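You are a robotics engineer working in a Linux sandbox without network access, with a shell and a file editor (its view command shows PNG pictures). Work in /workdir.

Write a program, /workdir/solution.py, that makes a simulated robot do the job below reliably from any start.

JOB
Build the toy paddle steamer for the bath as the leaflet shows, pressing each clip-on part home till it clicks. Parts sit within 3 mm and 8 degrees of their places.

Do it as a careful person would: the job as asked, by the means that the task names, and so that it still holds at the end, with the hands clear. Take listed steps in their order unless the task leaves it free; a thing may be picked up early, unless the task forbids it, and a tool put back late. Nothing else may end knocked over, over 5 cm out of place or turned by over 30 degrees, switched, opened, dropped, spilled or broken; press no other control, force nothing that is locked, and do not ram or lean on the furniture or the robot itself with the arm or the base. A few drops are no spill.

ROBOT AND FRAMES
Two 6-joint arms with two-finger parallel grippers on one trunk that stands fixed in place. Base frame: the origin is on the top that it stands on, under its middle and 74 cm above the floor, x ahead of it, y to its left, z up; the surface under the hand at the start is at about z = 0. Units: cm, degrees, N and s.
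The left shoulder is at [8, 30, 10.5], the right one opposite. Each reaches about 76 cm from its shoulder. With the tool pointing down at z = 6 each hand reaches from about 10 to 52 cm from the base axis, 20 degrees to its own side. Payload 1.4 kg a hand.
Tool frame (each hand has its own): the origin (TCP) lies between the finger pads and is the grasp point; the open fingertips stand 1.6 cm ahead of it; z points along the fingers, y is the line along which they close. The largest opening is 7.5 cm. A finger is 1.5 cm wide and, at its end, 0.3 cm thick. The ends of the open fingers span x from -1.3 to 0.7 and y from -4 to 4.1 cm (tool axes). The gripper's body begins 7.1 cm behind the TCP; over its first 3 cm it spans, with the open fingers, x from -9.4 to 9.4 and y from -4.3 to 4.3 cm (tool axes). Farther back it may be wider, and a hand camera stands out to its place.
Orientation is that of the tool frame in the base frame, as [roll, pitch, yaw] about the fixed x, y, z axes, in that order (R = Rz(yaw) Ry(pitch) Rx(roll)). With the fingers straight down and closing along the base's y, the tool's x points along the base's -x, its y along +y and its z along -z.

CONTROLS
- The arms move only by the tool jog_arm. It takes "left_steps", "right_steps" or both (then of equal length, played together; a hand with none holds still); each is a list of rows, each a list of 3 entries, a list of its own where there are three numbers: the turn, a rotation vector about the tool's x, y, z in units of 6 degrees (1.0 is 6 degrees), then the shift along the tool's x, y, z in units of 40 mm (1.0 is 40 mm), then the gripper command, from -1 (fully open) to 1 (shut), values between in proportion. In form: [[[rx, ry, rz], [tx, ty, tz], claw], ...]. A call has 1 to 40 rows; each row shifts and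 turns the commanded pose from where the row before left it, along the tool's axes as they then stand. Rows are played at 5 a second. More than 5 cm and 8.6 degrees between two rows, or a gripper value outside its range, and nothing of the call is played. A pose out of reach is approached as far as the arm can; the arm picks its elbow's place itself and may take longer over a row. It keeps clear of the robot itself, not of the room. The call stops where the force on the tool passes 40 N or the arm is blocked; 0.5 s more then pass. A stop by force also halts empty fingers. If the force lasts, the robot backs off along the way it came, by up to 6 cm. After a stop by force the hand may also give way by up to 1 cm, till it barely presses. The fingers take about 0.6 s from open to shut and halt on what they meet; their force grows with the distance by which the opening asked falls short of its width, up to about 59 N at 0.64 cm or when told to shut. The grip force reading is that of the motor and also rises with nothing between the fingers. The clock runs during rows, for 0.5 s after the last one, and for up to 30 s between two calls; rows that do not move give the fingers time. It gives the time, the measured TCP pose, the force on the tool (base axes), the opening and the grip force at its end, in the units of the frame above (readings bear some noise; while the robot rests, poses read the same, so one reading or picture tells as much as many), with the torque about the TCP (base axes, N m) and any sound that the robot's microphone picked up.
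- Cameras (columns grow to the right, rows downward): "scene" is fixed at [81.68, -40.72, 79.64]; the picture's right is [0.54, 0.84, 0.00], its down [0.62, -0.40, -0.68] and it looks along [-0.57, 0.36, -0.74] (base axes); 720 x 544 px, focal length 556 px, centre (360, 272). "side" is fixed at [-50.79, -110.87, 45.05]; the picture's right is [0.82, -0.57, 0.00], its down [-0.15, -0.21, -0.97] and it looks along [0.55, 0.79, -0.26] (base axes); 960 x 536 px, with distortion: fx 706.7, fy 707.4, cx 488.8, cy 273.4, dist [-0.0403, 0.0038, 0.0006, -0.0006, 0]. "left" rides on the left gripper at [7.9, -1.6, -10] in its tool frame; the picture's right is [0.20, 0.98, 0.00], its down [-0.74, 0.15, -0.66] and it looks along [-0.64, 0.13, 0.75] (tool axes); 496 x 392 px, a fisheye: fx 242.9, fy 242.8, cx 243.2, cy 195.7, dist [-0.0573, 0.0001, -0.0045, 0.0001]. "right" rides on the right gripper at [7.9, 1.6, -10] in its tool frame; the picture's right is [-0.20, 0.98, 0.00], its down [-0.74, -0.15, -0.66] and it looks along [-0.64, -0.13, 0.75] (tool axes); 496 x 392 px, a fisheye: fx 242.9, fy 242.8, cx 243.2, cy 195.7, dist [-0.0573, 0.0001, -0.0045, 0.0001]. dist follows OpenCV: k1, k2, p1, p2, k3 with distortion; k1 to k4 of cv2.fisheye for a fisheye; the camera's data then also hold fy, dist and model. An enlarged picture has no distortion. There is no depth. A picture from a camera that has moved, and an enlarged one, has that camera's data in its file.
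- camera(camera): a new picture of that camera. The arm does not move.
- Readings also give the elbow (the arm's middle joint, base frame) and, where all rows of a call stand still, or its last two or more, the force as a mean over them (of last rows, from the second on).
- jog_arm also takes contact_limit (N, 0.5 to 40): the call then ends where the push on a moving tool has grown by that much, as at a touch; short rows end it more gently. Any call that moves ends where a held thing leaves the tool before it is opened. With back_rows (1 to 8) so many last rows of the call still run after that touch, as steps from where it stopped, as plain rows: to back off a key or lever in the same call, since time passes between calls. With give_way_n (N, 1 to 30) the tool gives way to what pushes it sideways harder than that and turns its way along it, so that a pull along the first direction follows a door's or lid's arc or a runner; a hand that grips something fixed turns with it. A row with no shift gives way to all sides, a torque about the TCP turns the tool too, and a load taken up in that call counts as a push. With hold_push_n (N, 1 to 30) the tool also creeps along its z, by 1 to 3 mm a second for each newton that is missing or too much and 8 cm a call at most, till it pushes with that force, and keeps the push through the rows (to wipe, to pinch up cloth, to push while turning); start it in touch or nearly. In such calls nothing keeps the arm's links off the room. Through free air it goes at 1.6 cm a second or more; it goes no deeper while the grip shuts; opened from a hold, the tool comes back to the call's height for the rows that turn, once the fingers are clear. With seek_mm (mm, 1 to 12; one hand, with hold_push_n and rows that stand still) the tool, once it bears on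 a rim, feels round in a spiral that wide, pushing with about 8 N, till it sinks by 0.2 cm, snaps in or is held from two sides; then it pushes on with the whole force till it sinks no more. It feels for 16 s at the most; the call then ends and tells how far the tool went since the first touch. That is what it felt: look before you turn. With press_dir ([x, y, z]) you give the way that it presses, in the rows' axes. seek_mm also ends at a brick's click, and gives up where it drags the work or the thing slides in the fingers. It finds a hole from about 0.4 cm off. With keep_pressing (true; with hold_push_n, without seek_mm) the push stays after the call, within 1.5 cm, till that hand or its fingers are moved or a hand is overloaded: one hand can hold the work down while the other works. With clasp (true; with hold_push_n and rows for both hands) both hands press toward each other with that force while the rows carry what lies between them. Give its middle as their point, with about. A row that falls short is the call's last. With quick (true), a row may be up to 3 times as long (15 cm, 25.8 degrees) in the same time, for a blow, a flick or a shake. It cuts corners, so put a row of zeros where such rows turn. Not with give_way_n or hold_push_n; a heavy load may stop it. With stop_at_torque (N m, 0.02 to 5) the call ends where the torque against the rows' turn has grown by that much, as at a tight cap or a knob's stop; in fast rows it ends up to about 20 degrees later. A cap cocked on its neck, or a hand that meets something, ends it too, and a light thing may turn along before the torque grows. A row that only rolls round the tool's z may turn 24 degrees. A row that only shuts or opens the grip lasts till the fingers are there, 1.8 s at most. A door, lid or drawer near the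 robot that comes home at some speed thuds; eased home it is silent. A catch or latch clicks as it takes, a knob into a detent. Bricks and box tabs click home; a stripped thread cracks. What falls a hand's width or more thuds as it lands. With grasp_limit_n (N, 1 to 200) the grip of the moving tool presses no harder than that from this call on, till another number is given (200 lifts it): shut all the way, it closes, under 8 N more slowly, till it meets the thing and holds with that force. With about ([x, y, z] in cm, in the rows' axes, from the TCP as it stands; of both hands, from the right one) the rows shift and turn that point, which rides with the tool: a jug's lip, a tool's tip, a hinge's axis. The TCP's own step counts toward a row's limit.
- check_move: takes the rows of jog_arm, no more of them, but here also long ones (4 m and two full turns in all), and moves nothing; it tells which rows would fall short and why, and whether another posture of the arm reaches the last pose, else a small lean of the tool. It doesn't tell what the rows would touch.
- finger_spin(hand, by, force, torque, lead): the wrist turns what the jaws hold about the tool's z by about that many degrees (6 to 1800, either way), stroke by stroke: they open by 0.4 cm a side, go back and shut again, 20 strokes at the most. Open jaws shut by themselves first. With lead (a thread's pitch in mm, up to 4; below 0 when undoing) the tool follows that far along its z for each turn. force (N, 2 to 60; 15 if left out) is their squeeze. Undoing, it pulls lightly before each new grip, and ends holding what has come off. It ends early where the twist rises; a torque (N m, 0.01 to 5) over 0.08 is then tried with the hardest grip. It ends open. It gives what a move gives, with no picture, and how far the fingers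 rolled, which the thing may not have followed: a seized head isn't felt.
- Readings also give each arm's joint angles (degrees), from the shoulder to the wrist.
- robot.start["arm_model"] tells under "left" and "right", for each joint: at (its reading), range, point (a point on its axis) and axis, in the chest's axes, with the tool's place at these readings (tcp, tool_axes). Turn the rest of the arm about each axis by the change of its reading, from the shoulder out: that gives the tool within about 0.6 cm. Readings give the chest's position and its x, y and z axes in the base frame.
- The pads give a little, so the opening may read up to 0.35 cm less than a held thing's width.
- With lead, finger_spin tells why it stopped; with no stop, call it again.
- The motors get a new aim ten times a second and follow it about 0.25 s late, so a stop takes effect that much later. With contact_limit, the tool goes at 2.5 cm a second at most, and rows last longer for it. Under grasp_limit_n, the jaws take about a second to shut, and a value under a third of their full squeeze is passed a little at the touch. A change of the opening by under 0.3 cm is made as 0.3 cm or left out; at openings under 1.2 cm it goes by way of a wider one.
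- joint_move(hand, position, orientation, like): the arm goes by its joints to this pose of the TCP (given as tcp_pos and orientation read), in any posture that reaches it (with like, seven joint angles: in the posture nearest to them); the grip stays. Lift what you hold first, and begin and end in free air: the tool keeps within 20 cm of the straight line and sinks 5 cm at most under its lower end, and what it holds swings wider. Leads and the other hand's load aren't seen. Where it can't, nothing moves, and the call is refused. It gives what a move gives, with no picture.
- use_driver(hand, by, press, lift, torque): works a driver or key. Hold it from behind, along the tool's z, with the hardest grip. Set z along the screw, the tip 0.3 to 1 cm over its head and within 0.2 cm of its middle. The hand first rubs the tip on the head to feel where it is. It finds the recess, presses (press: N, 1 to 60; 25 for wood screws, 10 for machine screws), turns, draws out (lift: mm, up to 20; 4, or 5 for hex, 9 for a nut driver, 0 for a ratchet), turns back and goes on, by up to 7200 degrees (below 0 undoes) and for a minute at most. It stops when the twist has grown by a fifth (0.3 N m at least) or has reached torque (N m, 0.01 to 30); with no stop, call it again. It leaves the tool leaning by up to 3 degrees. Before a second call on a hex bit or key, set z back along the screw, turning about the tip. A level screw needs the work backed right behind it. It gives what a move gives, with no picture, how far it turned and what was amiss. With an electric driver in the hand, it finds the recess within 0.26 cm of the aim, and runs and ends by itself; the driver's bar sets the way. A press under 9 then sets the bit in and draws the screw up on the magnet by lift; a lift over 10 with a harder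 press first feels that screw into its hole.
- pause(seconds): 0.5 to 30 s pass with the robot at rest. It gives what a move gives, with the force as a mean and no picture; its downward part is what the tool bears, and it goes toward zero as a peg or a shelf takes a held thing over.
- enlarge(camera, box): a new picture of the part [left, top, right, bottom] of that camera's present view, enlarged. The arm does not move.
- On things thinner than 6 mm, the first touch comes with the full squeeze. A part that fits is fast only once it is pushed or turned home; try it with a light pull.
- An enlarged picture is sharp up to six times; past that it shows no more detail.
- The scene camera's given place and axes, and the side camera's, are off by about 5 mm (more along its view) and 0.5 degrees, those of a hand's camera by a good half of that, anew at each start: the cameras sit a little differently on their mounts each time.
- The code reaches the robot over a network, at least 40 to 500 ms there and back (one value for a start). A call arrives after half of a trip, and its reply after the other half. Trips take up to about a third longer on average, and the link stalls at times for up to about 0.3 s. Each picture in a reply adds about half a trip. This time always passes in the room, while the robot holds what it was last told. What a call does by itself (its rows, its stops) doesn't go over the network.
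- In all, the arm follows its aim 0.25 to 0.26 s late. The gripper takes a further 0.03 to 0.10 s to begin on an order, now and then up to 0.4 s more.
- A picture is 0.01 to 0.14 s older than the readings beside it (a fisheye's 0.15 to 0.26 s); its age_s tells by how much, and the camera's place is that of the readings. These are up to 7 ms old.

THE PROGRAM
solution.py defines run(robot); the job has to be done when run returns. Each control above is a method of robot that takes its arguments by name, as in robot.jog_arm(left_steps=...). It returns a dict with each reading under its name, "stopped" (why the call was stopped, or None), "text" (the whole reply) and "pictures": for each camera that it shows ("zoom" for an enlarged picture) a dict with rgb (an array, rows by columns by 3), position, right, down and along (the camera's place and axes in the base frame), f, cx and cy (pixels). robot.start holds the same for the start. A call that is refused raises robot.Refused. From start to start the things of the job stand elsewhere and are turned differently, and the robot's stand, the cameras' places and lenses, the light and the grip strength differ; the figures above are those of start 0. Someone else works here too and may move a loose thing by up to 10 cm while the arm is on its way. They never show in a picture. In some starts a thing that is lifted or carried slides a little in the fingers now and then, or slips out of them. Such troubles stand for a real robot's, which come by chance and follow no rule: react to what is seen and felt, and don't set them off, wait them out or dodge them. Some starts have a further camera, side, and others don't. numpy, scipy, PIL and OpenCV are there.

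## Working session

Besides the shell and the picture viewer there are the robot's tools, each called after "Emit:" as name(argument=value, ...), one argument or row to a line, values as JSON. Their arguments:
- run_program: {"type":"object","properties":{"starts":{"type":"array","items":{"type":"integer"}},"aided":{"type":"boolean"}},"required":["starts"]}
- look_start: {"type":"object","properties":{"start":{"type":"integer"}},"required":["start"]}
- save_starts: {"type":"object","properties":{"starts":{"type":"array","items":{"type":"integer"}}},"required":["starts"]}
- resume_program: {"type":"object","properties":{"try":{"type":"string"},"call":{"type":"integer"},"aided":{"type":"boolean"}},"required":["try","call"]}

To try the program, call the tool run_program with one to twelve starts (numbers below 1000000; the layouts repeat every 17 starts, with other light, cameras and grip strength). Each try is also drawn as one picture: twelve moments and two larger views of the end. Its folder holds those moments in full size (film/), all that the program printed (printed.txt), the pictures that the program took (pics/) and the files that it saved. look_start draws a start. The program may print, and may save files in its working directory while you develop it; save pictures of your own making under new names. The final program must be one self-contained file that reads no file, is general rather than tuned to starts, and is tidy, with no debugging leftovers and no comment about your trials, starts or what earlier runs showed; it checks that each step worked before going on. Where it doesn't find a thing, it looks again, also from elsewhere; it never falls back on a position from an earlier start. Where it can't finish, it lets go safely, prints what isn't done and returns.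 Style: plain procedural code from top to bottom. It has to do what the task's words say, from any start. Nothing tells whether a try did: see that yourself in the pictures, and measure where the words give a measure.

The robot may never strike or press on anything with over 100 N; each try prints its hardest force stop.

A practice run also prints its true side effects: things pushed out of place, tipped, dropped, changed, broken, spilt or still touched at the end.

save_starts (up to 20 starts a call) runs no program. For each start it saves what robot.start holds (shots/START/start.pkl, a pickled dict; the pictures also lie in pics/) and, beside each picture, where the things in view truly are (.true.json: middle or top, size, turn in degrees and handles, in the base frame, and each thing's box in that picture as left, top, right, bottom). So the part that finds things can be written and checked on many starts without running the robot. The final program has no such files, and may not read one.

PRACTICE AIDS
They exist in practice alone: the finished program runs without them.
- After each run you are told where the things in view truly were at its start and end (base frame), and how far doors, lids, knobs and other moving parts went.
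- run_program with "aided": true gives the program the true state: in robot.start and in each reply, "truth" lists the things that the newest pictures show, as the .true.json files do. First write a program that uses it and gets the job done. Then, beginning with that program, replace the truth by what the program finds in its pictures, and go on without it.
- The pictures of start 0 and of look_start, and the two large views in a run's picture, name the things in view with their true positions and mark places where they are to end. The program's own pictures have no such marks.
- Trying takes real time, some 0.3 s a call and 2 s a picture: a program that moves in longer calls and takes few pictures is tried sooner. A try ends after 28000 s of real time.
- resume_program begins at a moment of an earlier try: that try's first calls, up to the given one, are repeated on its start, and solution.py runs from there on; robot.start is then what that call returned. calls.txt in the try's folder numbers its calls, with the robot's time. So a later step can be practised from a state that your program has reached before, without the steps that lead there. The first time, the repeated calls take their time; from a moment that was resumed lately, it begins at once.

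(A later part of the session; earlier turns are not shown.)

Emit:
run_program(
  starts=[1193,1215,1235,1256,1274,1287,1297,1309,1328,1350,1370,1391],
)

```text
start 1193: the program ran to its end; ended at 1835 s after 1099 calls; force stops 0; side effects: none; picture: runs/044_start1193/film.png
truly, at the start (base frame, cm): ballast weight middle [38.9, 33.0, 2.1], turned 57.0 degrees; clockwork motor middle [53.8, 27.6, 3.1], turned 14.0 degrees; paddle shaft middle [35.8, 14.9, 3.5], turned -98.0 degrees; boat deck middle [28.6, -2.5, 2.5], turned -90.0 degrees; life ring middle [31.0, 33.5, 1.3], turned -64.0 degrees; life ring middle [28.9, 26.5, 1.3], turned -120.0 degrees; cargo barrel middle [45.6, 21.9, 2.2], turned 139.0 degrees; lookout basket middle [15.4, 16.1, 0.8], turned -97.0 degrees; winding knob middle [43.9, 28.3, 1.5], turned 51.0 degrees; boat cabin middle [47.4, -25.0, 2.9], turned -90.0 degrees; paddle guard middle [31.4, -24.5, 2.4], turned -90.0 degrees; boat funnel middle [39.4, -22.0, 3.2], turned -90.0 degrees; paddle guard middle [23.9, -39.0, 2.1], turned 22.0 degrees; boat funnel middle [36.2, -34.1, 1.9], turned 70.0 degrees; wheelhouse middle [53.0, -26.6, 1.5], turned -176.0 degrees; wheelhouse roof middle [41.3, -36.4, 1.7], turned 101.0 degrees
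truly, at the end (base frame, cm): ballast weight middle [42.5, -6.1, 2.6], turned 0.0 degrees; clockwork motor middle [42.5, 4.3, 4.1], turned -90.0 degrees; paddle shaft middle [42.6, -2.0, 4.0], turned -90.0 degrees; boat deck middle [42.5, -2.5, 5.7], turned -90.0 degrees; life ring middle [48.1, -2.1, 7.8], turned -38.0 degrees; life ring middle [37.1, -2.1, 7.8], turned 16.0 degrees; cargo barrel middle [42.5, -9.5, 6.6], turned 120.0 degrees; lookout basket middle [42.6, -12.1, 11.6], turned -167.0 degrees; winding knob middle [42.5, 4.3, 7.1], turned 94.0 degrees; boat cabin middle [42.5, -2.9, 7.3], turned -90.0 degrees; paddle guard middle [48.0, -2.0, 6.8], turned -90.0 degrees; boat funnel middle [42.5, -2.6, 10.6], turned -39.0 degrees; paddle guard middle [37.0, -2.0, 6.8], turned 90.0 degrees; boat funnel middle [42.5, 0.4, 10.6], turned 129.0 degrees; wheelhouse middle [42.5, -6.0, 9.8], turned -89.0 degrees; wheelhouse roof middle [42.5, -6.0, 11.5], turned -62.0 degrees

start 1215: the program ran to its end; ended at 1628 s after 1197 calls; force stops 0; side effects: none; picture: runs/044_start1215/film.png
truly, at the start (base frame, cm): ballast weight middle [44.3, 24.9, 2.1], turned 60.0 degrees; clockwork motor middle [53.8, 25.0, 2.7], turned -103.0 degrees; paddle shaft middle [43.4, 13.4, 3.5], turned -90.0 degrees; boat deck middle [22.1, -4.1, 1.7], turned 148.0 degrees; life ring middle [21.0, 6.4, 1.1], turned 143.0 degrees; life ring middle [28.1, 34.8, 0.4], turned 142.0 degrees; cargo barrel middle [39.9, 23.3, 2.2], turned -176.0 degrees; lookout basket middle [19.8, 31.3, 0.8], turned 180.0 degrees; winding knob middle [50.2, 34.2, 0.6], turned -30.0 degrees; boat cabin middle [37.4, -39.8, 2.9], turned 89.0 degrees; paddle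 guard middle [31.4, -29.5, 2.4], turned -90.0 degrees; boat funnel middle [39.4, -27.0, 3.2], turned -90.0 degrees; paddle guard middle [21.9, -24.2, 2.1], turned -66.0 degrees; boat funnel middle [36.5, -31.6, 1.9], turned -4.0 degrees; wheelhouse middle [50.0, -38.0, 2.4], turned 106.0 degrees; wheelhouse roof middle [50.0, -46.8, 1.4], turned 178.0 degrees
truly, at the end (base frame, cm): ballast weight middle [42.6, -11.1, 2.6], turned 90.0 degrees; clockwork motor middle [42.5, -0.7, 4.1], turned -90.0 degrees; paddle shaft middle [42.6, -7.1, 4.0], turned -90.0 degrees; boat deck middle [42.5, -7.6, 5.7], turned -90.0 degrees; life ring middle [48.0, -7.2, 7.8], turned -23.0 degrees; life ring middle [37.0, -7.2, 7.8], turned 36.0 degrees; cargo barrel middle [42.5, -14.6, 6.6], turned 71.0 degrees; lookout basket middle [42.6, -17.1, 11.6], turned -36.0 degrees; winding knob middle [42.5, -0.7, 7.1], turned 90.0 degrees; boat cabin middle [42.5, -8.0, 7.3], turned -90.0 degrees; paddle guard middle [48.0, -7.1, 6.8], turned -90.0 degrees; boat funnel middle [42.5, -7.7, 10.6], turned -62.0 degrees; paddle guard middle [37.0, -7.2, 6.8], turned 90.0 degrees; boat funnel middle [42.4, -4.7, 10.6], turned 170.0 degrees; wheelhouse middle [42.5, -11.1, 9.8], turned 90.0 degrees; wheelhouse roof middle [42.5, -11.1, 11.5], turned -1.0 degrees

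start 1235: the program ran to its end; ended at 1660 s after 1192 calls; force stops 0; side effects: none; picture: runs/044_start1235/film.png
truly, at the start (base frame, cm): ballast weight middle [40.2, 34.9, 1.3], turned -114.0 degrees; clockwork motor middle [48.2, 34.3, 3.0], turned 149.0 degrees; paddle shaft middle [43.4, 13.4, 3.5], turned -90.0 degrees; boat deck middle [23.7, -7.9, 2.0], turned 178.0 degrees; life ring middle [25.3, 7.5, 1.3], turned -24.0 degrees; life ring middle [30.5, 32.4, 1.1], turned 147.0 degrees; cargo barrel middle [50.9, 25.4, 2.2], turned -157.0 degrees; lookout basket middle [9.1, 4.3, 0.8], turned 166.0 degrees; winding knob middle [38.7, 28.7, 1.5], turned -169.0 degrees; boat cabin middle [40.2, -42.0, 2.9], turned -69.0 degrees; paddle guard middle [31.4, -29.5, 2.4], turned -90.0 degrees; boat funnel middle [51.2, -12.5, 1.8], turned 90.0 degrees; paddle guard middle [23.1, -38.3, 2.1], turned -45.0 degrees; boat funnel middle [30.5, -17.3, 1.9], turned 126.0 degrees; wheelhouse middle [37.3, -27.3, 2.4], turned -160.0 degrees; wheelhouse roof middle [50.6, -46.9, 1.4], turned -13.0 degrees
truly, at the end (base frame, cm): ballast weight middle [42.4, -11.1, 2.6], turned -180.0 degrees; clockwork motor middle [42.5, -0.7, 4.1], turned 90.0 degrees; paddle shaft middle [42.4, -7.0, 4.0], turned -90.0 degrees; boat deck middle [42.5, -7.6, 5.7], turned -90.0 degrees; life ring middle [47.9, -7.0, 7.8], turned -73.0 degrees; life ring middle [37.0, -7.0, 7.8], turned 67.0 degrees; cargo barrel middle [42.5, -14.5, 6.6], turned 125.0 degrees; lookout basket middle [42.5, -17.0, 11.6], turned 57.0 degrees; winding knob middle [42.5, -0.7, 7.1], turned 91.0 degrees; boat cabin middle [42.5, -8.0, 7.3], turned -90.0 degrees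; paddle guard middle [48.0, -7.1, 6.8], turned -90.0 degrees; boat funnel middle [42.4, -4.7, 10.6], turned 114.0 degrees; paddle guard middle [37.0, -7.1, 6.8], turned 90.0 degrees; boat funnel middle [42.5, -7.7, 10.6], turned 173.0 degrees; wheelhouse middle [42.5, -11.1, 9.8], turned -90.0 degrees; wheelhouse roof middle [42.5, -11.1, 11.5], turned 171.0 degrees

start 1256: the program ran to its end; ended at 1509 s after 1143 calls; force stops 0; side effects: none; picture: runs/044_start1256/film.png
truly, at the start (base frame, cm): ballast weight middle [42.8, 26.9, 2.1], turned 99.0 degrees; clockwork motor middle [45.9, 32.2, 3.6], turned 171.0 degrees; paddle shaft middle [43.4, 18.4, 3.5], turned -90.0 degrees; boat deck middle [21.8, -3.6, 1.9], turned 175.0 degrees; life ring middle [14.8, 41.9, 0.4], turned 15.0 degrees; life ring middle [30.8, 14.9, 1.3], turned 43.0 degrees; cargo barrel middle [47.3, 39.3, 0.8], turned 18.0 degrees; lookout basket middle [18.4, 17.9, 0.8], turned 17.0 degrees; winding knob middle [41.0, 35.6, 1.5], turned 153.0 degrees; boat cabin middle [46.6, -26.1, 2.9], turned -58.0 degrees; paddle guard middle [31.4, -24.5, 2.4], turned -90.0 degrees; boat funnel middle [52.5, -14.5, 1.0], turned -1.0 degrees; paddle guard middle [23.2, -27.1, 2.1], turned 12.0 degrees; boat funnel middle [46.4, -39.6, 1.9], turned 92.0 degrees; wheelhouse middle [42.2, -42.7, 2.0], turned -173.0 degrees; wheelhouse roof middle [52.0, -36.3, 1.5], turned -159.0 degrees
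truly, at the end (base frame, cm): ballast weight middle [42.5, -6.1, 2.6], turned 90.0 degrees; clockwork motor middle [42.4, 4.4, 4.1], turned 90.0 degrees; paddle shaft middle [42.5, -2.1, 4.0], turned -90.0 degrees; boat deck middle [42.4, -2.6, 5.7], turned -90.0 degrees; life ring middle [36.9, -2.2, 7.8], turned -143.0 degrees; life ring middle [47.9, -2.1, 7.8], turned -11.0 degrees; cargo barrel middle [42.4, -9.6, 6.6], turned -33.0 degrees; lookout basket middle [42.5, -12.1, 11.6], turned -34.0 degrees; winding knob middle [42.4, 4.4, 7.1], turned 92.0 degrees; boat cabin middle [42.4, -3.0, 7.3], turned -89.0 degrees; paddle guard middle [47.9, -2.1, 6.8], turned -90.0 degrees; boat funnel middle [42.4, -2.7, 10.6], turned -38.0 degrees; paddle guard middle [36.9, -2.2, 6.8], turned 90.0 degrees; boat funnel middle [42.3, 0.3, 10.6], turned 54.0 degrees; wheelhouse middle [42.4, -6.1, 9.8], turned -89.0 degrees; wheelhouse roof middle [42.4, -6.1, 11.5], turned -42.0 degrees

start 1274: the program ran to its end; ended at 1749 s after 1244 calls; force stops 0; side effects: none; picture: runs/044_start1274/film.png
truly, at the start (base frame, cm): ballast weight middle [46.9, 31.2, 2.1], turned -149.0 degrees; clockwork motor middle [34.2, 23.9, 3.6], turned 46.0 degrees; paddle shaft middle [43.4, 13.4, 3.5], turned -90.0 degrees; boat deck middle [28.6, -7.5, 2.5], turned -90.0 degrees; life ring middle [21.4, 31.8, 1.0], turned -136.0 degrees; life ring middle [22.1, 24.6, 1.3], turned -179.0 degrees; cargo barrel middle [52.5, 32.6, 1.3], turned 136.0 degrees; lookout basket middle [13.0, 18.8, 0.8], turned -13.0 degrees; winding knob middle [43.4, 25.2, 1.5], turned -6.0 degrees; boat cabin middle [47.4, -30.0, 2.9], turned -90.0 degrees; paddle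 guard middle [34.8, -47.5, 1.8], turned -93.0 degrees; boat funnel middle [49.8, -19.5, 1.9], turned 31.0 degrees; paddle guard middle [14.9, -20.0, 1.2], turned -31.0 degrees; boat funnel middle [50.1, -45.1, 1.9], turned 130.0 degrees; wheelhouse middle [32.6, -32.7, 2.4], turned 2.0 degrees; wheelhouse roof middle [34.0, -26.5, 1.7], turned -95.0 degrees
truly, at the end (base frame, cm): ballast weight middle [42.5, -11.1, 2.6], turned 90.0 degrees; clockwork motor middle [42.5, -0.6, 4.1], turned -90.0 degrees; paddle shaft middle [42.6, -7.1, 4.0], turned -90.0 degrees; boat deck middle [42.5, -7.6, 5.7], turned -90.0 degrees; life ring middle [48.0, -7.2, 7.8], turned -32.0 degrees; life ring middle [37.1, -7.2, 7.8], turned 56.0 degrees; cargo barrel middle [42.5, -14.6, 6.6], turned 32.0 degrees; lookout basket middle [42.5, -17.0, 11.6], turned 157.0 degrees; winding knob middle [42.5, -0.6, 7.1], turned 91.0 degrees; boat cabin middle [42.5, -8.0, 7.3], turned -90.0 degrees; paddle guard middle [48.0, -7.1, 6.8], turned 90.0 degrees; boat funnel middle [42.5, -4.7, 10.6], turned 120.0 degrees; paddle guard middle [37.0, -7.1, 6.8], turned 90.0 degrees; boat funnel middle [42.5, -7.7, 10.6], turned 172.0 degrees; wheelhouse middle [42.5, -11.1, 9.8], turned 90.0 degrees; wheelhouse roof middle [42.5, -11.1, 11.5], turned -100.0 degrees

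start 1287: the program ran to its end; ended at 1851 s after 1250 calls; force stops 0; side effects: none; picture: runs/044_start1287/film.png
truly, at the start (base frame, cm): ballast weight middle [38.5, 43.2, 1.7], turned -149.0 degrees; clockwork motor middle [53.3, 30.3, 3.2], turned 139.0 degrees; paddle shaft middle [43.4, 23.4, 3.5], turned -90.0 degrees; boat deck middle [23.4, 7.6, 2.1], turned -6.0 degrees; life ring middle [20.7, 20.6, 0.9], turned 154.0 degrees; life ring middle [20.0, 29.0, 0.4], turned -150.0 degrees; cargo barrel middle [34.5, 40.9, 2.2], turned 167.0 degrees; lookout basket middle [14.2, 19.9, 0.8], turned 7.0 degrees; winding knob middle [44.7, 31.5, 1.5], turned -117.0 degrees; boat cabin middle [49.9, -22.3, 2.9], turned -2.0 degrees; paddle guard middle [31.4, -19.5, 2.4], turned -90.0 degrees; boat funnel middle [39.2, -13.8, 1.9], turned 134.0 degrees; paddle guard middle [20.2, -18.8, 1.8], turned 43.0 degrees; boat funnel middle [35.6, -19.6, 1.9], turned 131.0 degrees; wheelhouse middle [41.1, -37.0, 2.1], turned -173.0 degrees; wheelhouse roof middle [48.4, -28.6, 1.7], turned -83.0 degrees
truly, at the end (base frame, cm): ballast weight middle [42.5, -1.1, 2.6], turned 90.0 degrees; clockwork motor middle [42.5, 9.3, 4.1], turned 90.0 degrees; paddle shaft middle [42.6, 3.0, 4.0], turned -90.0 degrees; boat deck middle [42.5, 2.4, 5.7], turned -90.0 degrees; life ring middle [47.9, 3.0, 7.8], turned -123.0 degrees; life ring middle [37.0, 3.0, 7.8], turned 31.0 degrees; cargo barrel middle [42.6, -4.5, 6.6], turned 129.0 degrees; lookout basket middle [42.5, -6.9, 11.6], turned -51.0 degrees; winding knob middle [42.5, 9.3, 7.1], turned 89.0 degrees; boat cabin middle [42.5, 2.0, 7.3], turned -89.0 degrees; paddle guard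 middle [48.0, 3.0, 6.8], turned -90.0 degrees; boat funnel middle [42.5, 5.3, 10.6], turned 54.0 degrees; paddle guard middle [37.0, 2.9, 6.8], turned 90.0 degrees; boat funnel middle [42.5, 2.3, 10.6], turned 174.0 degrees; wheelhouse middle [42.5, -1.1, 9.8], turned -89.0 degrees; wheelhouse roof middle [42.5, -1.1, 11.5], turned 84.0 degrees

start 1297: the program ran to its end; ended at 2506 s after 1743 calls; force stops 1, the hardest at 40 N; side effects: none; picture: runs/044_start1297/film.png
truly, at the start (base frame, cm): ballast weight middle [50.5, 44.9, 1.3], turned 90.0 degrees; clockwork motor middle [35.9, 37.5, 3.6], turned -28.0 degrees; paddle shaft middle [43.4, 23.4, 3.5], turned -90.0 degrees; boat deck middle [20.6, 2.1, 1.6], turned -169.0 degrees; life ring middle [29.9, 19.7, 1.3], turned -135.0 degrees; life ring middle [32.4, 45.9, 0.4], turned 63.0 degrees; cargo barrel middle [50.1, 34.2, 2.2], turned -108.0 degrees; lookout basket middle [19.9, 18.1, 0.8], turned 86.0 degrees; winding knob middle [43.3, 38.9, 1.5], turned 175.0 degrees; boat cabin middle [40.3, -23.6, 2.9], turned -46.0 degrees; paddle guard middle [30.4, -11.8, 2.1], turned -173.0 degrees; boat funnel middle [41.2, -14.8, 1.9], turned 23.0 degrees; paddle guard middle [15.3, -14.1, 1.2], turned -172.0 degrees; boat funnel middle [34.3, -39.0, 1.0], turned -101.0 degrees; wheelhouse middle [52.8, -28.9, 1.5], turned 2.0 degrees; wheelhouse roof middle [44.0, -36.6, 1.5], turned 76.0 degrees
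truly, at the end (base frame, cm): ballast weight middle [48.9, 0.5, 2.6], turned -1.0 degrees; clockwork motor middle [49.0, 10.7, 4.1], turned -91.0 degrees; paddle shaft middle [49.0, 4.4, 4.0], turned -91.0 degrees; boat deck middle [48.9, 3.9, 5.7], turned -91.0 degrees; life ring middle [54.5, 4.4, 7.8], turned -140.0 degrees; life ring middle [43.5, 4.4, 7.8], turned -113.0 degrees; cargo barrel middle [48.9, -3.1, 6.6], turned -174.0 degrees; lookout basket middle [48.8, -5.6, 11.6], turned 40.0 degrees; winding knob middle [49.0, 10.7, 7.1], turned 90.0 degrees; boat cabin middle [48.9, 3.5, 7.3], turned -90.0 degrees; paddle guard middle [43.5, 4.5, 6.8], turned 89.0 degrees; boat funnel middle [49.0, 6.8, 10.6], turned 126.0 degrees; paddle guard middle [54.5, 4.3, 6.8], turned 89.0 degrees; boat funnel middle [48.9, 3.8, 10.6], turned 37.0 degrees; wheelhouse middle [48.9, 0.4, 9.8], turned 91.0 degrees; wheelhouse roof middle [48.9, 0.4, 11.5], turned 115.0 degrees
Broken off: the board is not where it was
Broken off: the boat does not sit in its cradle as it did

start 1309: the program ran to its end; ended at 1672 s after 1241 calls; force stops 0; side effects: none; picture: runs/044_start1309/film.png
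truly, at the start (base frame, cm): ballast weight middle [45.0, 27.9, 2.1], turned 72.0 degrees; clockwork motor middle [39.2, 23.4, 3.6], turned 88.0 degrees; paddle shaft middle [38.4, 13.4, 3.5], turned -90.0 degrees; boat deck middle [16.9, -7.8, 1.9], turned -97.0 degrees; life ring middle [15.2, 23.1, 0.4], turned 155.0 degrees; life ring middle [19.9, 8.4, 1.3], turned 30.0 degrees; cargo barrel middle [38.0, 33.7, 0.8], turned 1.0 degrees; lookout basket middle [10.6, 14.1, 0.8], turned -42.0 degrees; winding knob middle [34.3, 22.8, 1.5], turned 138.0 degrees; boat cabin middle [40.0, -31.1, 2.9], turned -90.0 degrees; paddle guard middle [26.4, -29.5, 2.4], turned -90.0 degrees; boat funnel middle [43.5, -23.3, 1.9], turned 44.0 degrees; paddle guard middle [20.5, -36.0, 2.1], turned 71.0 degrees; boat funnel middle [45.8, -36.0, 1.8], turned -117.0 degrees; wheelhouse middle [24.9, -49.4, 1.3], turned 92.0 degrees; wheelhouse roof middle [31.4, -46.8, 1.4], turned -131.0 degrees
truly, at the end (base frame, cm): ballast weight middle [37.5, -11.1, 2.6], turned -1.0 degrees; clockwork motor middle [37.5, -0.7, 4.1], turned 90.0 degrees; paddle shaft middle [37.4, -7.0, 4.0], turned -90.0 degrees; boat deck middle [37.5, -7.5, 5.7], turned -90.0 degrees; life ring middle [32.1, -7.1, 7.8], turned -6.0 degrees; life ring middle [43.0, -6.9, 7.8], turned -28.0 degrees; cargo barrel middle [37.6, -14.5, 6.6], turned -167.0 degrees; lookout basket middle [37.5, -17.0, 11.6], turned -113.0 degrees; winding knob middle [37.5, -0.7, 7.1], turned 91.0 degrees; boat cabin middle [37.5, -7.9, 7.3], turned -90.0 degrees; paddle guard middle [43.0, -7.0, 6.8], turned -90.0 degrees; boat funnel middle [37.5, -4.6, 10.6], turned 115.0 degrees; paddle guard middle [32.0,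 -7.1, 6.8], turned 90.0 degrees; boat funnel middle [37.5, -7.6, 10.6], turned 129.0 degrees; wheelhouse middle [37.5, -11.0, 9.8], turned 91.0 degrees; wheelhouse roof middle [37.5, -11.0, 11.5], turned 53.0 degrees

start 1328: the program ran to its end; ended at 3069 s after 2121 calls; force stops 3, the hardest at 56 N; side effects: steamer toy buoy1 on the floor; steamer toy lamp on the floor; picture: runs/044_start1328/film.png
truly, at the start (base frame, cm): ballast weight middle [36.2, 13.4, 2.1], turned -67.0 degrees; clockwork motor middle [46.0, 23.6, 3.2], turned -37.0 degrees; paddle shaft middle [43.4, 3.4, 3.5], turned -90.0 degrees; boat deck middle [28.6, -17.5, 2.5], turned -90.0 degrees; life ring middle [21.0, 18.2, 1.1], turned -104.0 degrees; life ring middle [22.3, 3.1, 1.3], turned -160.0 degrees; cargo barrel middle [45.8, 10.8, 2.2], turned -62.0 degrees; lookout basket middle [29.6, -1.3, 1.7], turned -46.0 degrees; winding knob middle [52.4, 8.8, 0.8], turned -38.0 degrees; boat cabin middle [47.2, -43.9, 2.9], turned 7.0 degrees; paddle guard middle [31.8, -42.2, 2.1], turned 51.0 degrees; boat funnel middle [40.8, -32.7, 1.9], turned 82.0 degrees; paddle guard middle [21.3, -41.9, 2.1], turned 146.0 degrees; boat funnel middle [38.9, -46.9, 1.9], turned 19.0 degrees; wheelhouse middle [50.8, -53.3, 2.4], turned 91.0 degrees; wheelhouse roof middle [37.4, -55.2, 1.7], turned 143.0 degrees
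truly, at the end (base frame, cm): ballast weight middle [21.0, -35.9, 3.0], turned -84.0 degrees; clockwork motor middle [15.3, -25.1, 4.2], turned -84.0 degrees; paddle shaft middle [18.1, -32.3, 3.6], turned -93.0 degrees; boat deck middle [17.6, -31.6, 6.3], turned -67.0 degrees; life ring middle [42.5, 19.7, 1.3], turned -10.0 degrees; life ring middle [20.7, -159.1, -73.6], turned 72.0 degrees; cargo barrel middle [44.2, -26.4, 1.8], turned -146.0 degrees; lookout basket middle [29.7, -1.3, 1.7], turned -46.0 degrees; winding knob middle [14.7, -25.2, 7.1], turned 98.0 degrees; boat cabin middle [17.4, -32.0, 7.9], turned -67.0 degrees; paddle guard middle [11.0, -28.9, 1.5], turned 97.0 degrees; boat funnel middle [16.5, -32.0, 11.0], turned 174.0 degrees; paddle guard middle [22.1, -29.1, 8.8], turned -67.0 degrees; boat funnel middle [15.3, -29.3, 11.0], turned 149.0 degrees; wheelhouse middle [18.0, -35.1, 10.3], turned 113.0 degrees; wheelhouse roof middle [17.6, -35.2, 11.9], turned -165.0 degrees
Broken off: the boat does not sit in its cradle as it did
Broken off: the board is not where it was
Broken off: the board is not where it was
Broken off: the board is not where it was
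Not done: the barrel is not on the deck.
Not done: the ring is not on the guard.
Not done: the ring is not on the guard.
Not done: the roof is not on the wheelhouse.
Not done: the basket is not on the mast.
Not done: the flag is not on the mast.

start 1350: the program ran to its end; ended at 2242 s after 1566 calls; force stops 0; side effects: none; picture: runs/044_start1350/film.png
truly, at the start (base frame, cm): ballast weight middle [53.9, 38.0, 1.3], turned -56.0 degrees; clockwork motor middle [47.4, 26.0, 3.6], turned -90.0 degrees; paddle shaft middle [43.4, 18.4, 3.5], turned -90.0 degrees; boat deck middle [28.6, -2.5, 2.5], turned -90.0 degrees; life ring middle [28.8, 26.9, 1.3], turned -35.0 degrees; life ring middle [29.2, 41.8, 0.4], turned -105.0 degrees; cargo barrel middle [36.8, 29.6, 2.2], turned 142.0 degrees; lookout basket middle [14.4, 16.1, 0.8], turned -161.0 degrees; winding knob middle [38.2, 34.9, 1.5], turned -87.0 degrees; boat cabin middle [47.4, -25.0, 2.9], turned -90.0 degrees; paddle guard middle [31.4, -24.5, 2.4], turned -90.0 degrees; boat funnel middle [42.0, -24.9, 1.9], turned -80.0 degrees; paddle guard middle [16.2, -4.9, 1.2], turned 85.0 degrees; boat funnel middle [40.6, -34.5, 1.9], turned 22.0 degrees; wheelhouse middle [36.7, -40.4, 2.4], turned 48.0 degrees; wheelhouse roof middle [49.8, -42.3, 1.3], turned 49.0 degrees
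truly, at the end (base frame, cm): ballast weight middle [42.5, -6.1, 2.6], turned 90.0 degrees; clockwork motor middle [42.4, 4.3, 4.1], turned -89.0 degrees; paddle shaft middle [42.5, -2.0, 4.0], turned -90.0 degrees; boat deck middle [42.4, -2.6, 5.7], turned -90.0 degrees; life ring middle [36.9, -2.1, 7.8], turned 94.0 degrees; life ring middle [47.9, -2.1, 7.8], turned 149.0 degrees; cargo barrel middle [42.4, -9.5, 6.6], turned 151.0 degrees; lookout basket middle [42.5, -12.0, 11.6], turned 142.0 degrees; winding knob middle [42.4, 4.3, 7.1], turned 87.0 degrees; boat cabin middle [42.4, -3.0, 7.3], turned -89.0 degrees; paddle guard middle [47.9, -2.1, 6.8], turned -90.0 degrees; boat funnel middle [42.4, 0.3, 10.6], turned 98.0 degrees; paddle guard middle [36.9, -2.1, 6.8], turned 90.0 degrees; boat funnel middle [42.4, -2.7, 10.6], turned 173.0 degrees; wheelhouse middle [42.4, -6.1, 9.8], turned 91.0 degrees; wheelhouse roof middle [42.4, -6.1, 11.5], turned -127.0 degrees

start 1370: the program ran to its end; ended at 1553 s after 1123 calls; force stops 0; side effects: none; picture: runs/044_start1370/film.png
truly, at the start (base frame, cm): ballast weight middle [44.2, 15.1, 2.1], turned -4.0 degrees; clockwork motor middle [50.1, 11.6, 3.6], turned 95.0 degrees; paddle shaft middle [43.4, 3.4, 3.5], turned -90.0 degrees; boat deck middle [27.3, -11.9, 2.5], turned 83.0 degrees; life ring middle [20.0, 4.0, 0.4], turned 92.0 degrees; life ring middle [13.0, 6.2, 0.4], turned 142.0 degrees; cargo barrel middle [43.1, 19.2, 2.2], turned 82.0 degrees; lookout basket middle [19.9, 10.4, 1.1], turned 89.0 degrees; winding knob middle [37.5, 20.6, 1.5], turned 176.0 degrees; boat cabin middle [46.7, -41.1, 2.9], turned -121.0 degrees; paddle guard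 middle [34.0, -40.9, 2.1], turned 124.0 degrees; boat funnel middle [50.0, -27.2, 1.9], turned 166.0 degrees; paddle guard middle [17.1, -40.3, 1.2], turned 109.0 degrees; boat funnel middle [34.1, -57.7, 1.0], turned -84.0 degrees; wheelhouse middle [45.2, -57.3, 2.1], turned -138.0 degrees; wheelhouse roof middle [49.5, -50.5, 1.7], turned -92.0 degrees
truly, at the end (base frame, cm): ballast weight middle [42.5, -21.0, 2.6], turned -89.0 degrees; clockwork motor middle [42.5, -10.6, 4.1], turned 90.0 degrees; paddle shaft middle [42.6, -16.9, 4.0], turned -90.0 degrees; boat deck middle [42.6, -17.5, 5.7], turned -90.0 degrees; life ring middle [37.1, -16.9, 7.8], turned -174.0 degrees; life ring middle [48.0, -17.0, 7.8], turned -12.0 degrees; cargo barrel middle [42.6, -24.4, 6.6], turned 135.0 degrees; lookout basket middle [42.6, -26.9, 11.6], turned -83.0 degrees; winding knob middle [42.5, -10.6, 7.1], turned 89.0 degrees; boat cabin middle [42.6, -17.9, 7.3], turned -90.0 degrees; paddle guard middle [37.1, -17.0, 6.8], turned 90.0 degrees; boat funnel middle [42.6, -14.6, 10.6], turned 106.0 degrees; paddle guard middle [48.1, -17.0, 6.8], turned 90.0 degrees; boat funnel middle [42.6, -17.6, 10.6], turned 82.0 degrees; wheelhouse middle [42.6, -21.0, 9.8], turned -89.0 degrees; wheelhouse roof middle [42.6, -21.0, 11.5], turned -49.0 degrees

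start 1391: the program ran to its end; ended at 1796 s after 1106 calls; force stops 0; side effects: none; picture: runs/044_start1391/film.png
truly, at the start (base frame, cm): ballast weight middle [51.6, 33.5, 1.6], turned 84.0 degrees; clockwork motor middle [44.8, 24.5, 3.6], turned -43.0 degrees; paddle shaft middle [43.4, 13.4, 3.5], turned -90.0 degrees; boat deck middle [21.5, 2.8, 1.9], turned 32.0 degrees; life ring middle [19.6, 10.7, 0.4], turned 106.0 degrees; life ring middle [25.0, 25.8, 1.3], turned -62.0 degrees; cargo barrel middle [37.4, 26.6, 2.2], turned 125.0 degrees; lookout basket middle [17.2, 35.6, 0.8], turned -127.0 degrees; winding knob middle [41.9, 32.8, 1.0], turned 178.0 degrees; boat cabin middle [47.4, -30.0, 2.9], turned -90.0 degrees; paddle guard middle [31.4, -29.5, 2.4], turned -90.0 degrees; boat funnel middle [39.4, -27.0, 3.2], turned -90.0 degrees; paddle guard middle [24.3, -39.6, 2.1], turned -52.0 degrees; boat funnel middle [47.6, -48.9, 1.0], turned -107.0 degrees; wheelhouse middle [37.7, -41.7, 2.4], turned -12.0 degrees; wheelhouse roof middle [43.0, -47.3, 1.3], turned 148.0 degrees
truly, at the end (base frame, cm): ballast weight middle [42.5, -11.1, 2.6], turned -90.0 degrees; clockwork motor middle [42.5, -0.7, 4.1], turned -90.0 degrees; paddle shaft middle [42.5, -7.1, 4.0], turned -89.0 degrees; boat deck middle [42.5, -7.5, 5.7], turned -90.0 degrees; life ring middle [48.0, -7.0, 7.8], turned 99.0 degrees; life ring middle [37.0, -7.1, 7.8], turned -56.0 degrees; cargo barrel middle [42.5, -14.4, 6.6], turned 1.0 degrees; lookout basket middle [42.5, -17.0, 11.6], turned -40.0 degrees; winding knob middle [42.5, -0.7, 7.1], turned 91.0 degrees; boat cabin middle [42.5, -7.9, 7.3], turned -90.0 degrees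; paddle guard middle [48.0, -7.0, 6.8], turned 90.0 degrees; boat funnel middle [42.5, -7.6, 10.6], turned -77.0 degrees; paddle guard middle [37.0, -7.0, 6.8], turned 90.0 degrees; boat funnel middle [42.5, -4.6, 10.6], turned -126.0 degrees; wheelhouse middle [42.5, -11.0, 9.8], turned 92.0 degrees; wheelhouse roof middle [42.5, -11.0, 11.5], turned -33.0 degrees
```

```bash
cd /workdir; cat runs/044_start1328/printed.txt | head -20; head -5 runs/044_start1328/calls.txt; ls runs/044_start1328/film; cat fp.py; ls runs/044_start1328/pics | head; ls runs/044_start1328/pics | wc -l
```

```text
Broken off: the boat does not sit in its cradle as it did
Broken off: the board is not where it was
Broken off: the board is not where it was
Broken off: the board is not where it was
Not done: the barrel is not on the deck.
Not done: the ring is not on the guard.
Not done: the ring is not on the guard.
Not done: the roof is not on the wheelhouse.
Not done: the basket is not on the mast.
Not done: the flag is not on the mast.
1 4.6 s jog_arm
2 5.8 s jog_arm
3 7.8 s jog_arm
4 8.2 s enlarge
5 9.4 s jog_arm
00_0s.png
01_76s.png
02_167s.png
03_264s.png
04_499s.png
05_773s.png
06_1058s.png
07_1447s.png
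08_1983s.png
09_2323s.png
10_2716s.png
11_3069s.png
# fp.py RUN c0 c1 [step] [-c cols] [-s size]: sheet of the program's own pictures between calls -> v/s.jpg
import sys,glob,cv2,numpy as np,os
a=sys.argv[1:];cols=8;size=240
if '-c' in a: i=a.index('-c');cols=int(a[i+1]);del a[i:i+2]
if '-s' in a: i=a.index('-s');size=int(a[i+1]);del a[i:i+2]
run=glob.glob('/workdir/runs/*'+a[0])[-1];c0,c1=int(a[1]),int(a[2]);st=int(a[3]) if len(a)>3 else 1
L=[l.split() for l in open(run+'/calls.txt')]
calls=[(int(l[0]),float(l[1])) for l in L if l[-1]=='enlarge']
fs=sorted(glob.glob(run+'/pics/*_zoom.png'),key=lambda f:int(os.path.basename(f).split('_')[0]))
print(len(calls),len(fs))
ims=[]
for (c,t),f in [x for x in zip(calls,fs) if c0<=x[0][0]<=c1][::st]:
    im=cv2.resize(cv2.imread(f),(size,size),interpolation=cv2.INTER_AREA);t='%d %.0fs'%(c,t)
    cv2.putText(im,t,(3,14),0,.45,(0,0,0),3);cv2.putText(im,t,(3,14),0,.45,(0,255,255),1);ims.append(im)
while len(ims)%cols and len(ims)>cols: ims.append(0*ims[0])
cv2.imwrite('/workdir/v/s.jpg',np.vstack([np.hstack(ims[i:i+cols]) for i in range(0,len(ims),cols)]),[1,88])
000_left.json
000_left.png
000_right.json
000_right.png
000_scene.json
000_scene.png
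000_side.json
000_side.png
005_zoom.json
005_zoom.png
1896
```

View /workdir/runs/044_start1328/film.png

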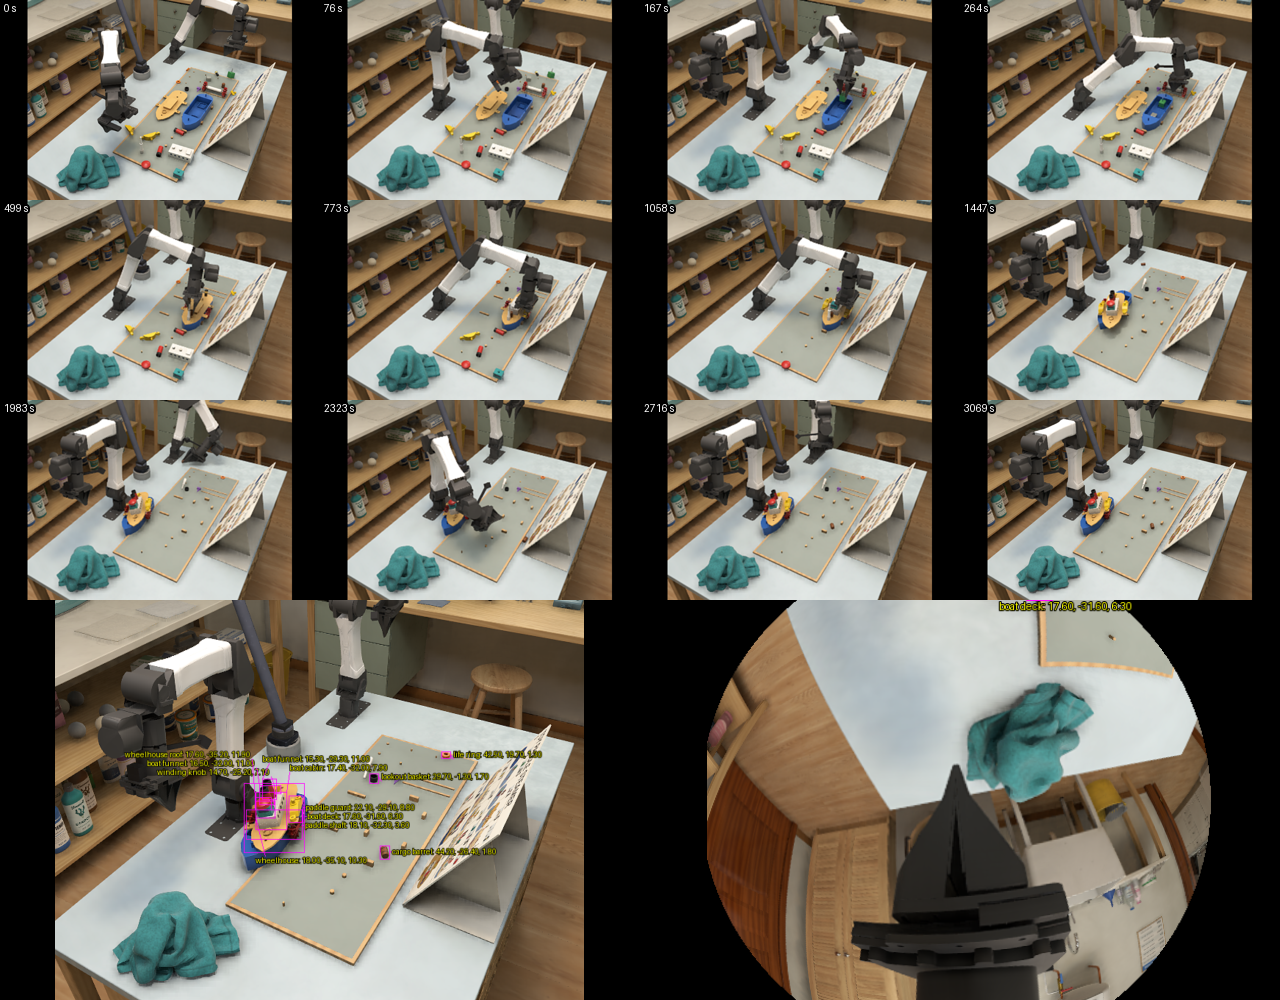

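```bash
cd /workdir && awk '$2>1200 && $2<1460' runs/044_start1328/calls.txt | awk 'NR==1{print} END{print}'; python fp.py 044_start1328 900 1120 2 -c 8 -s 200
```

```text
913 1200.8 s jog_arm
1060 1455.2 s enlarge
944 944
```

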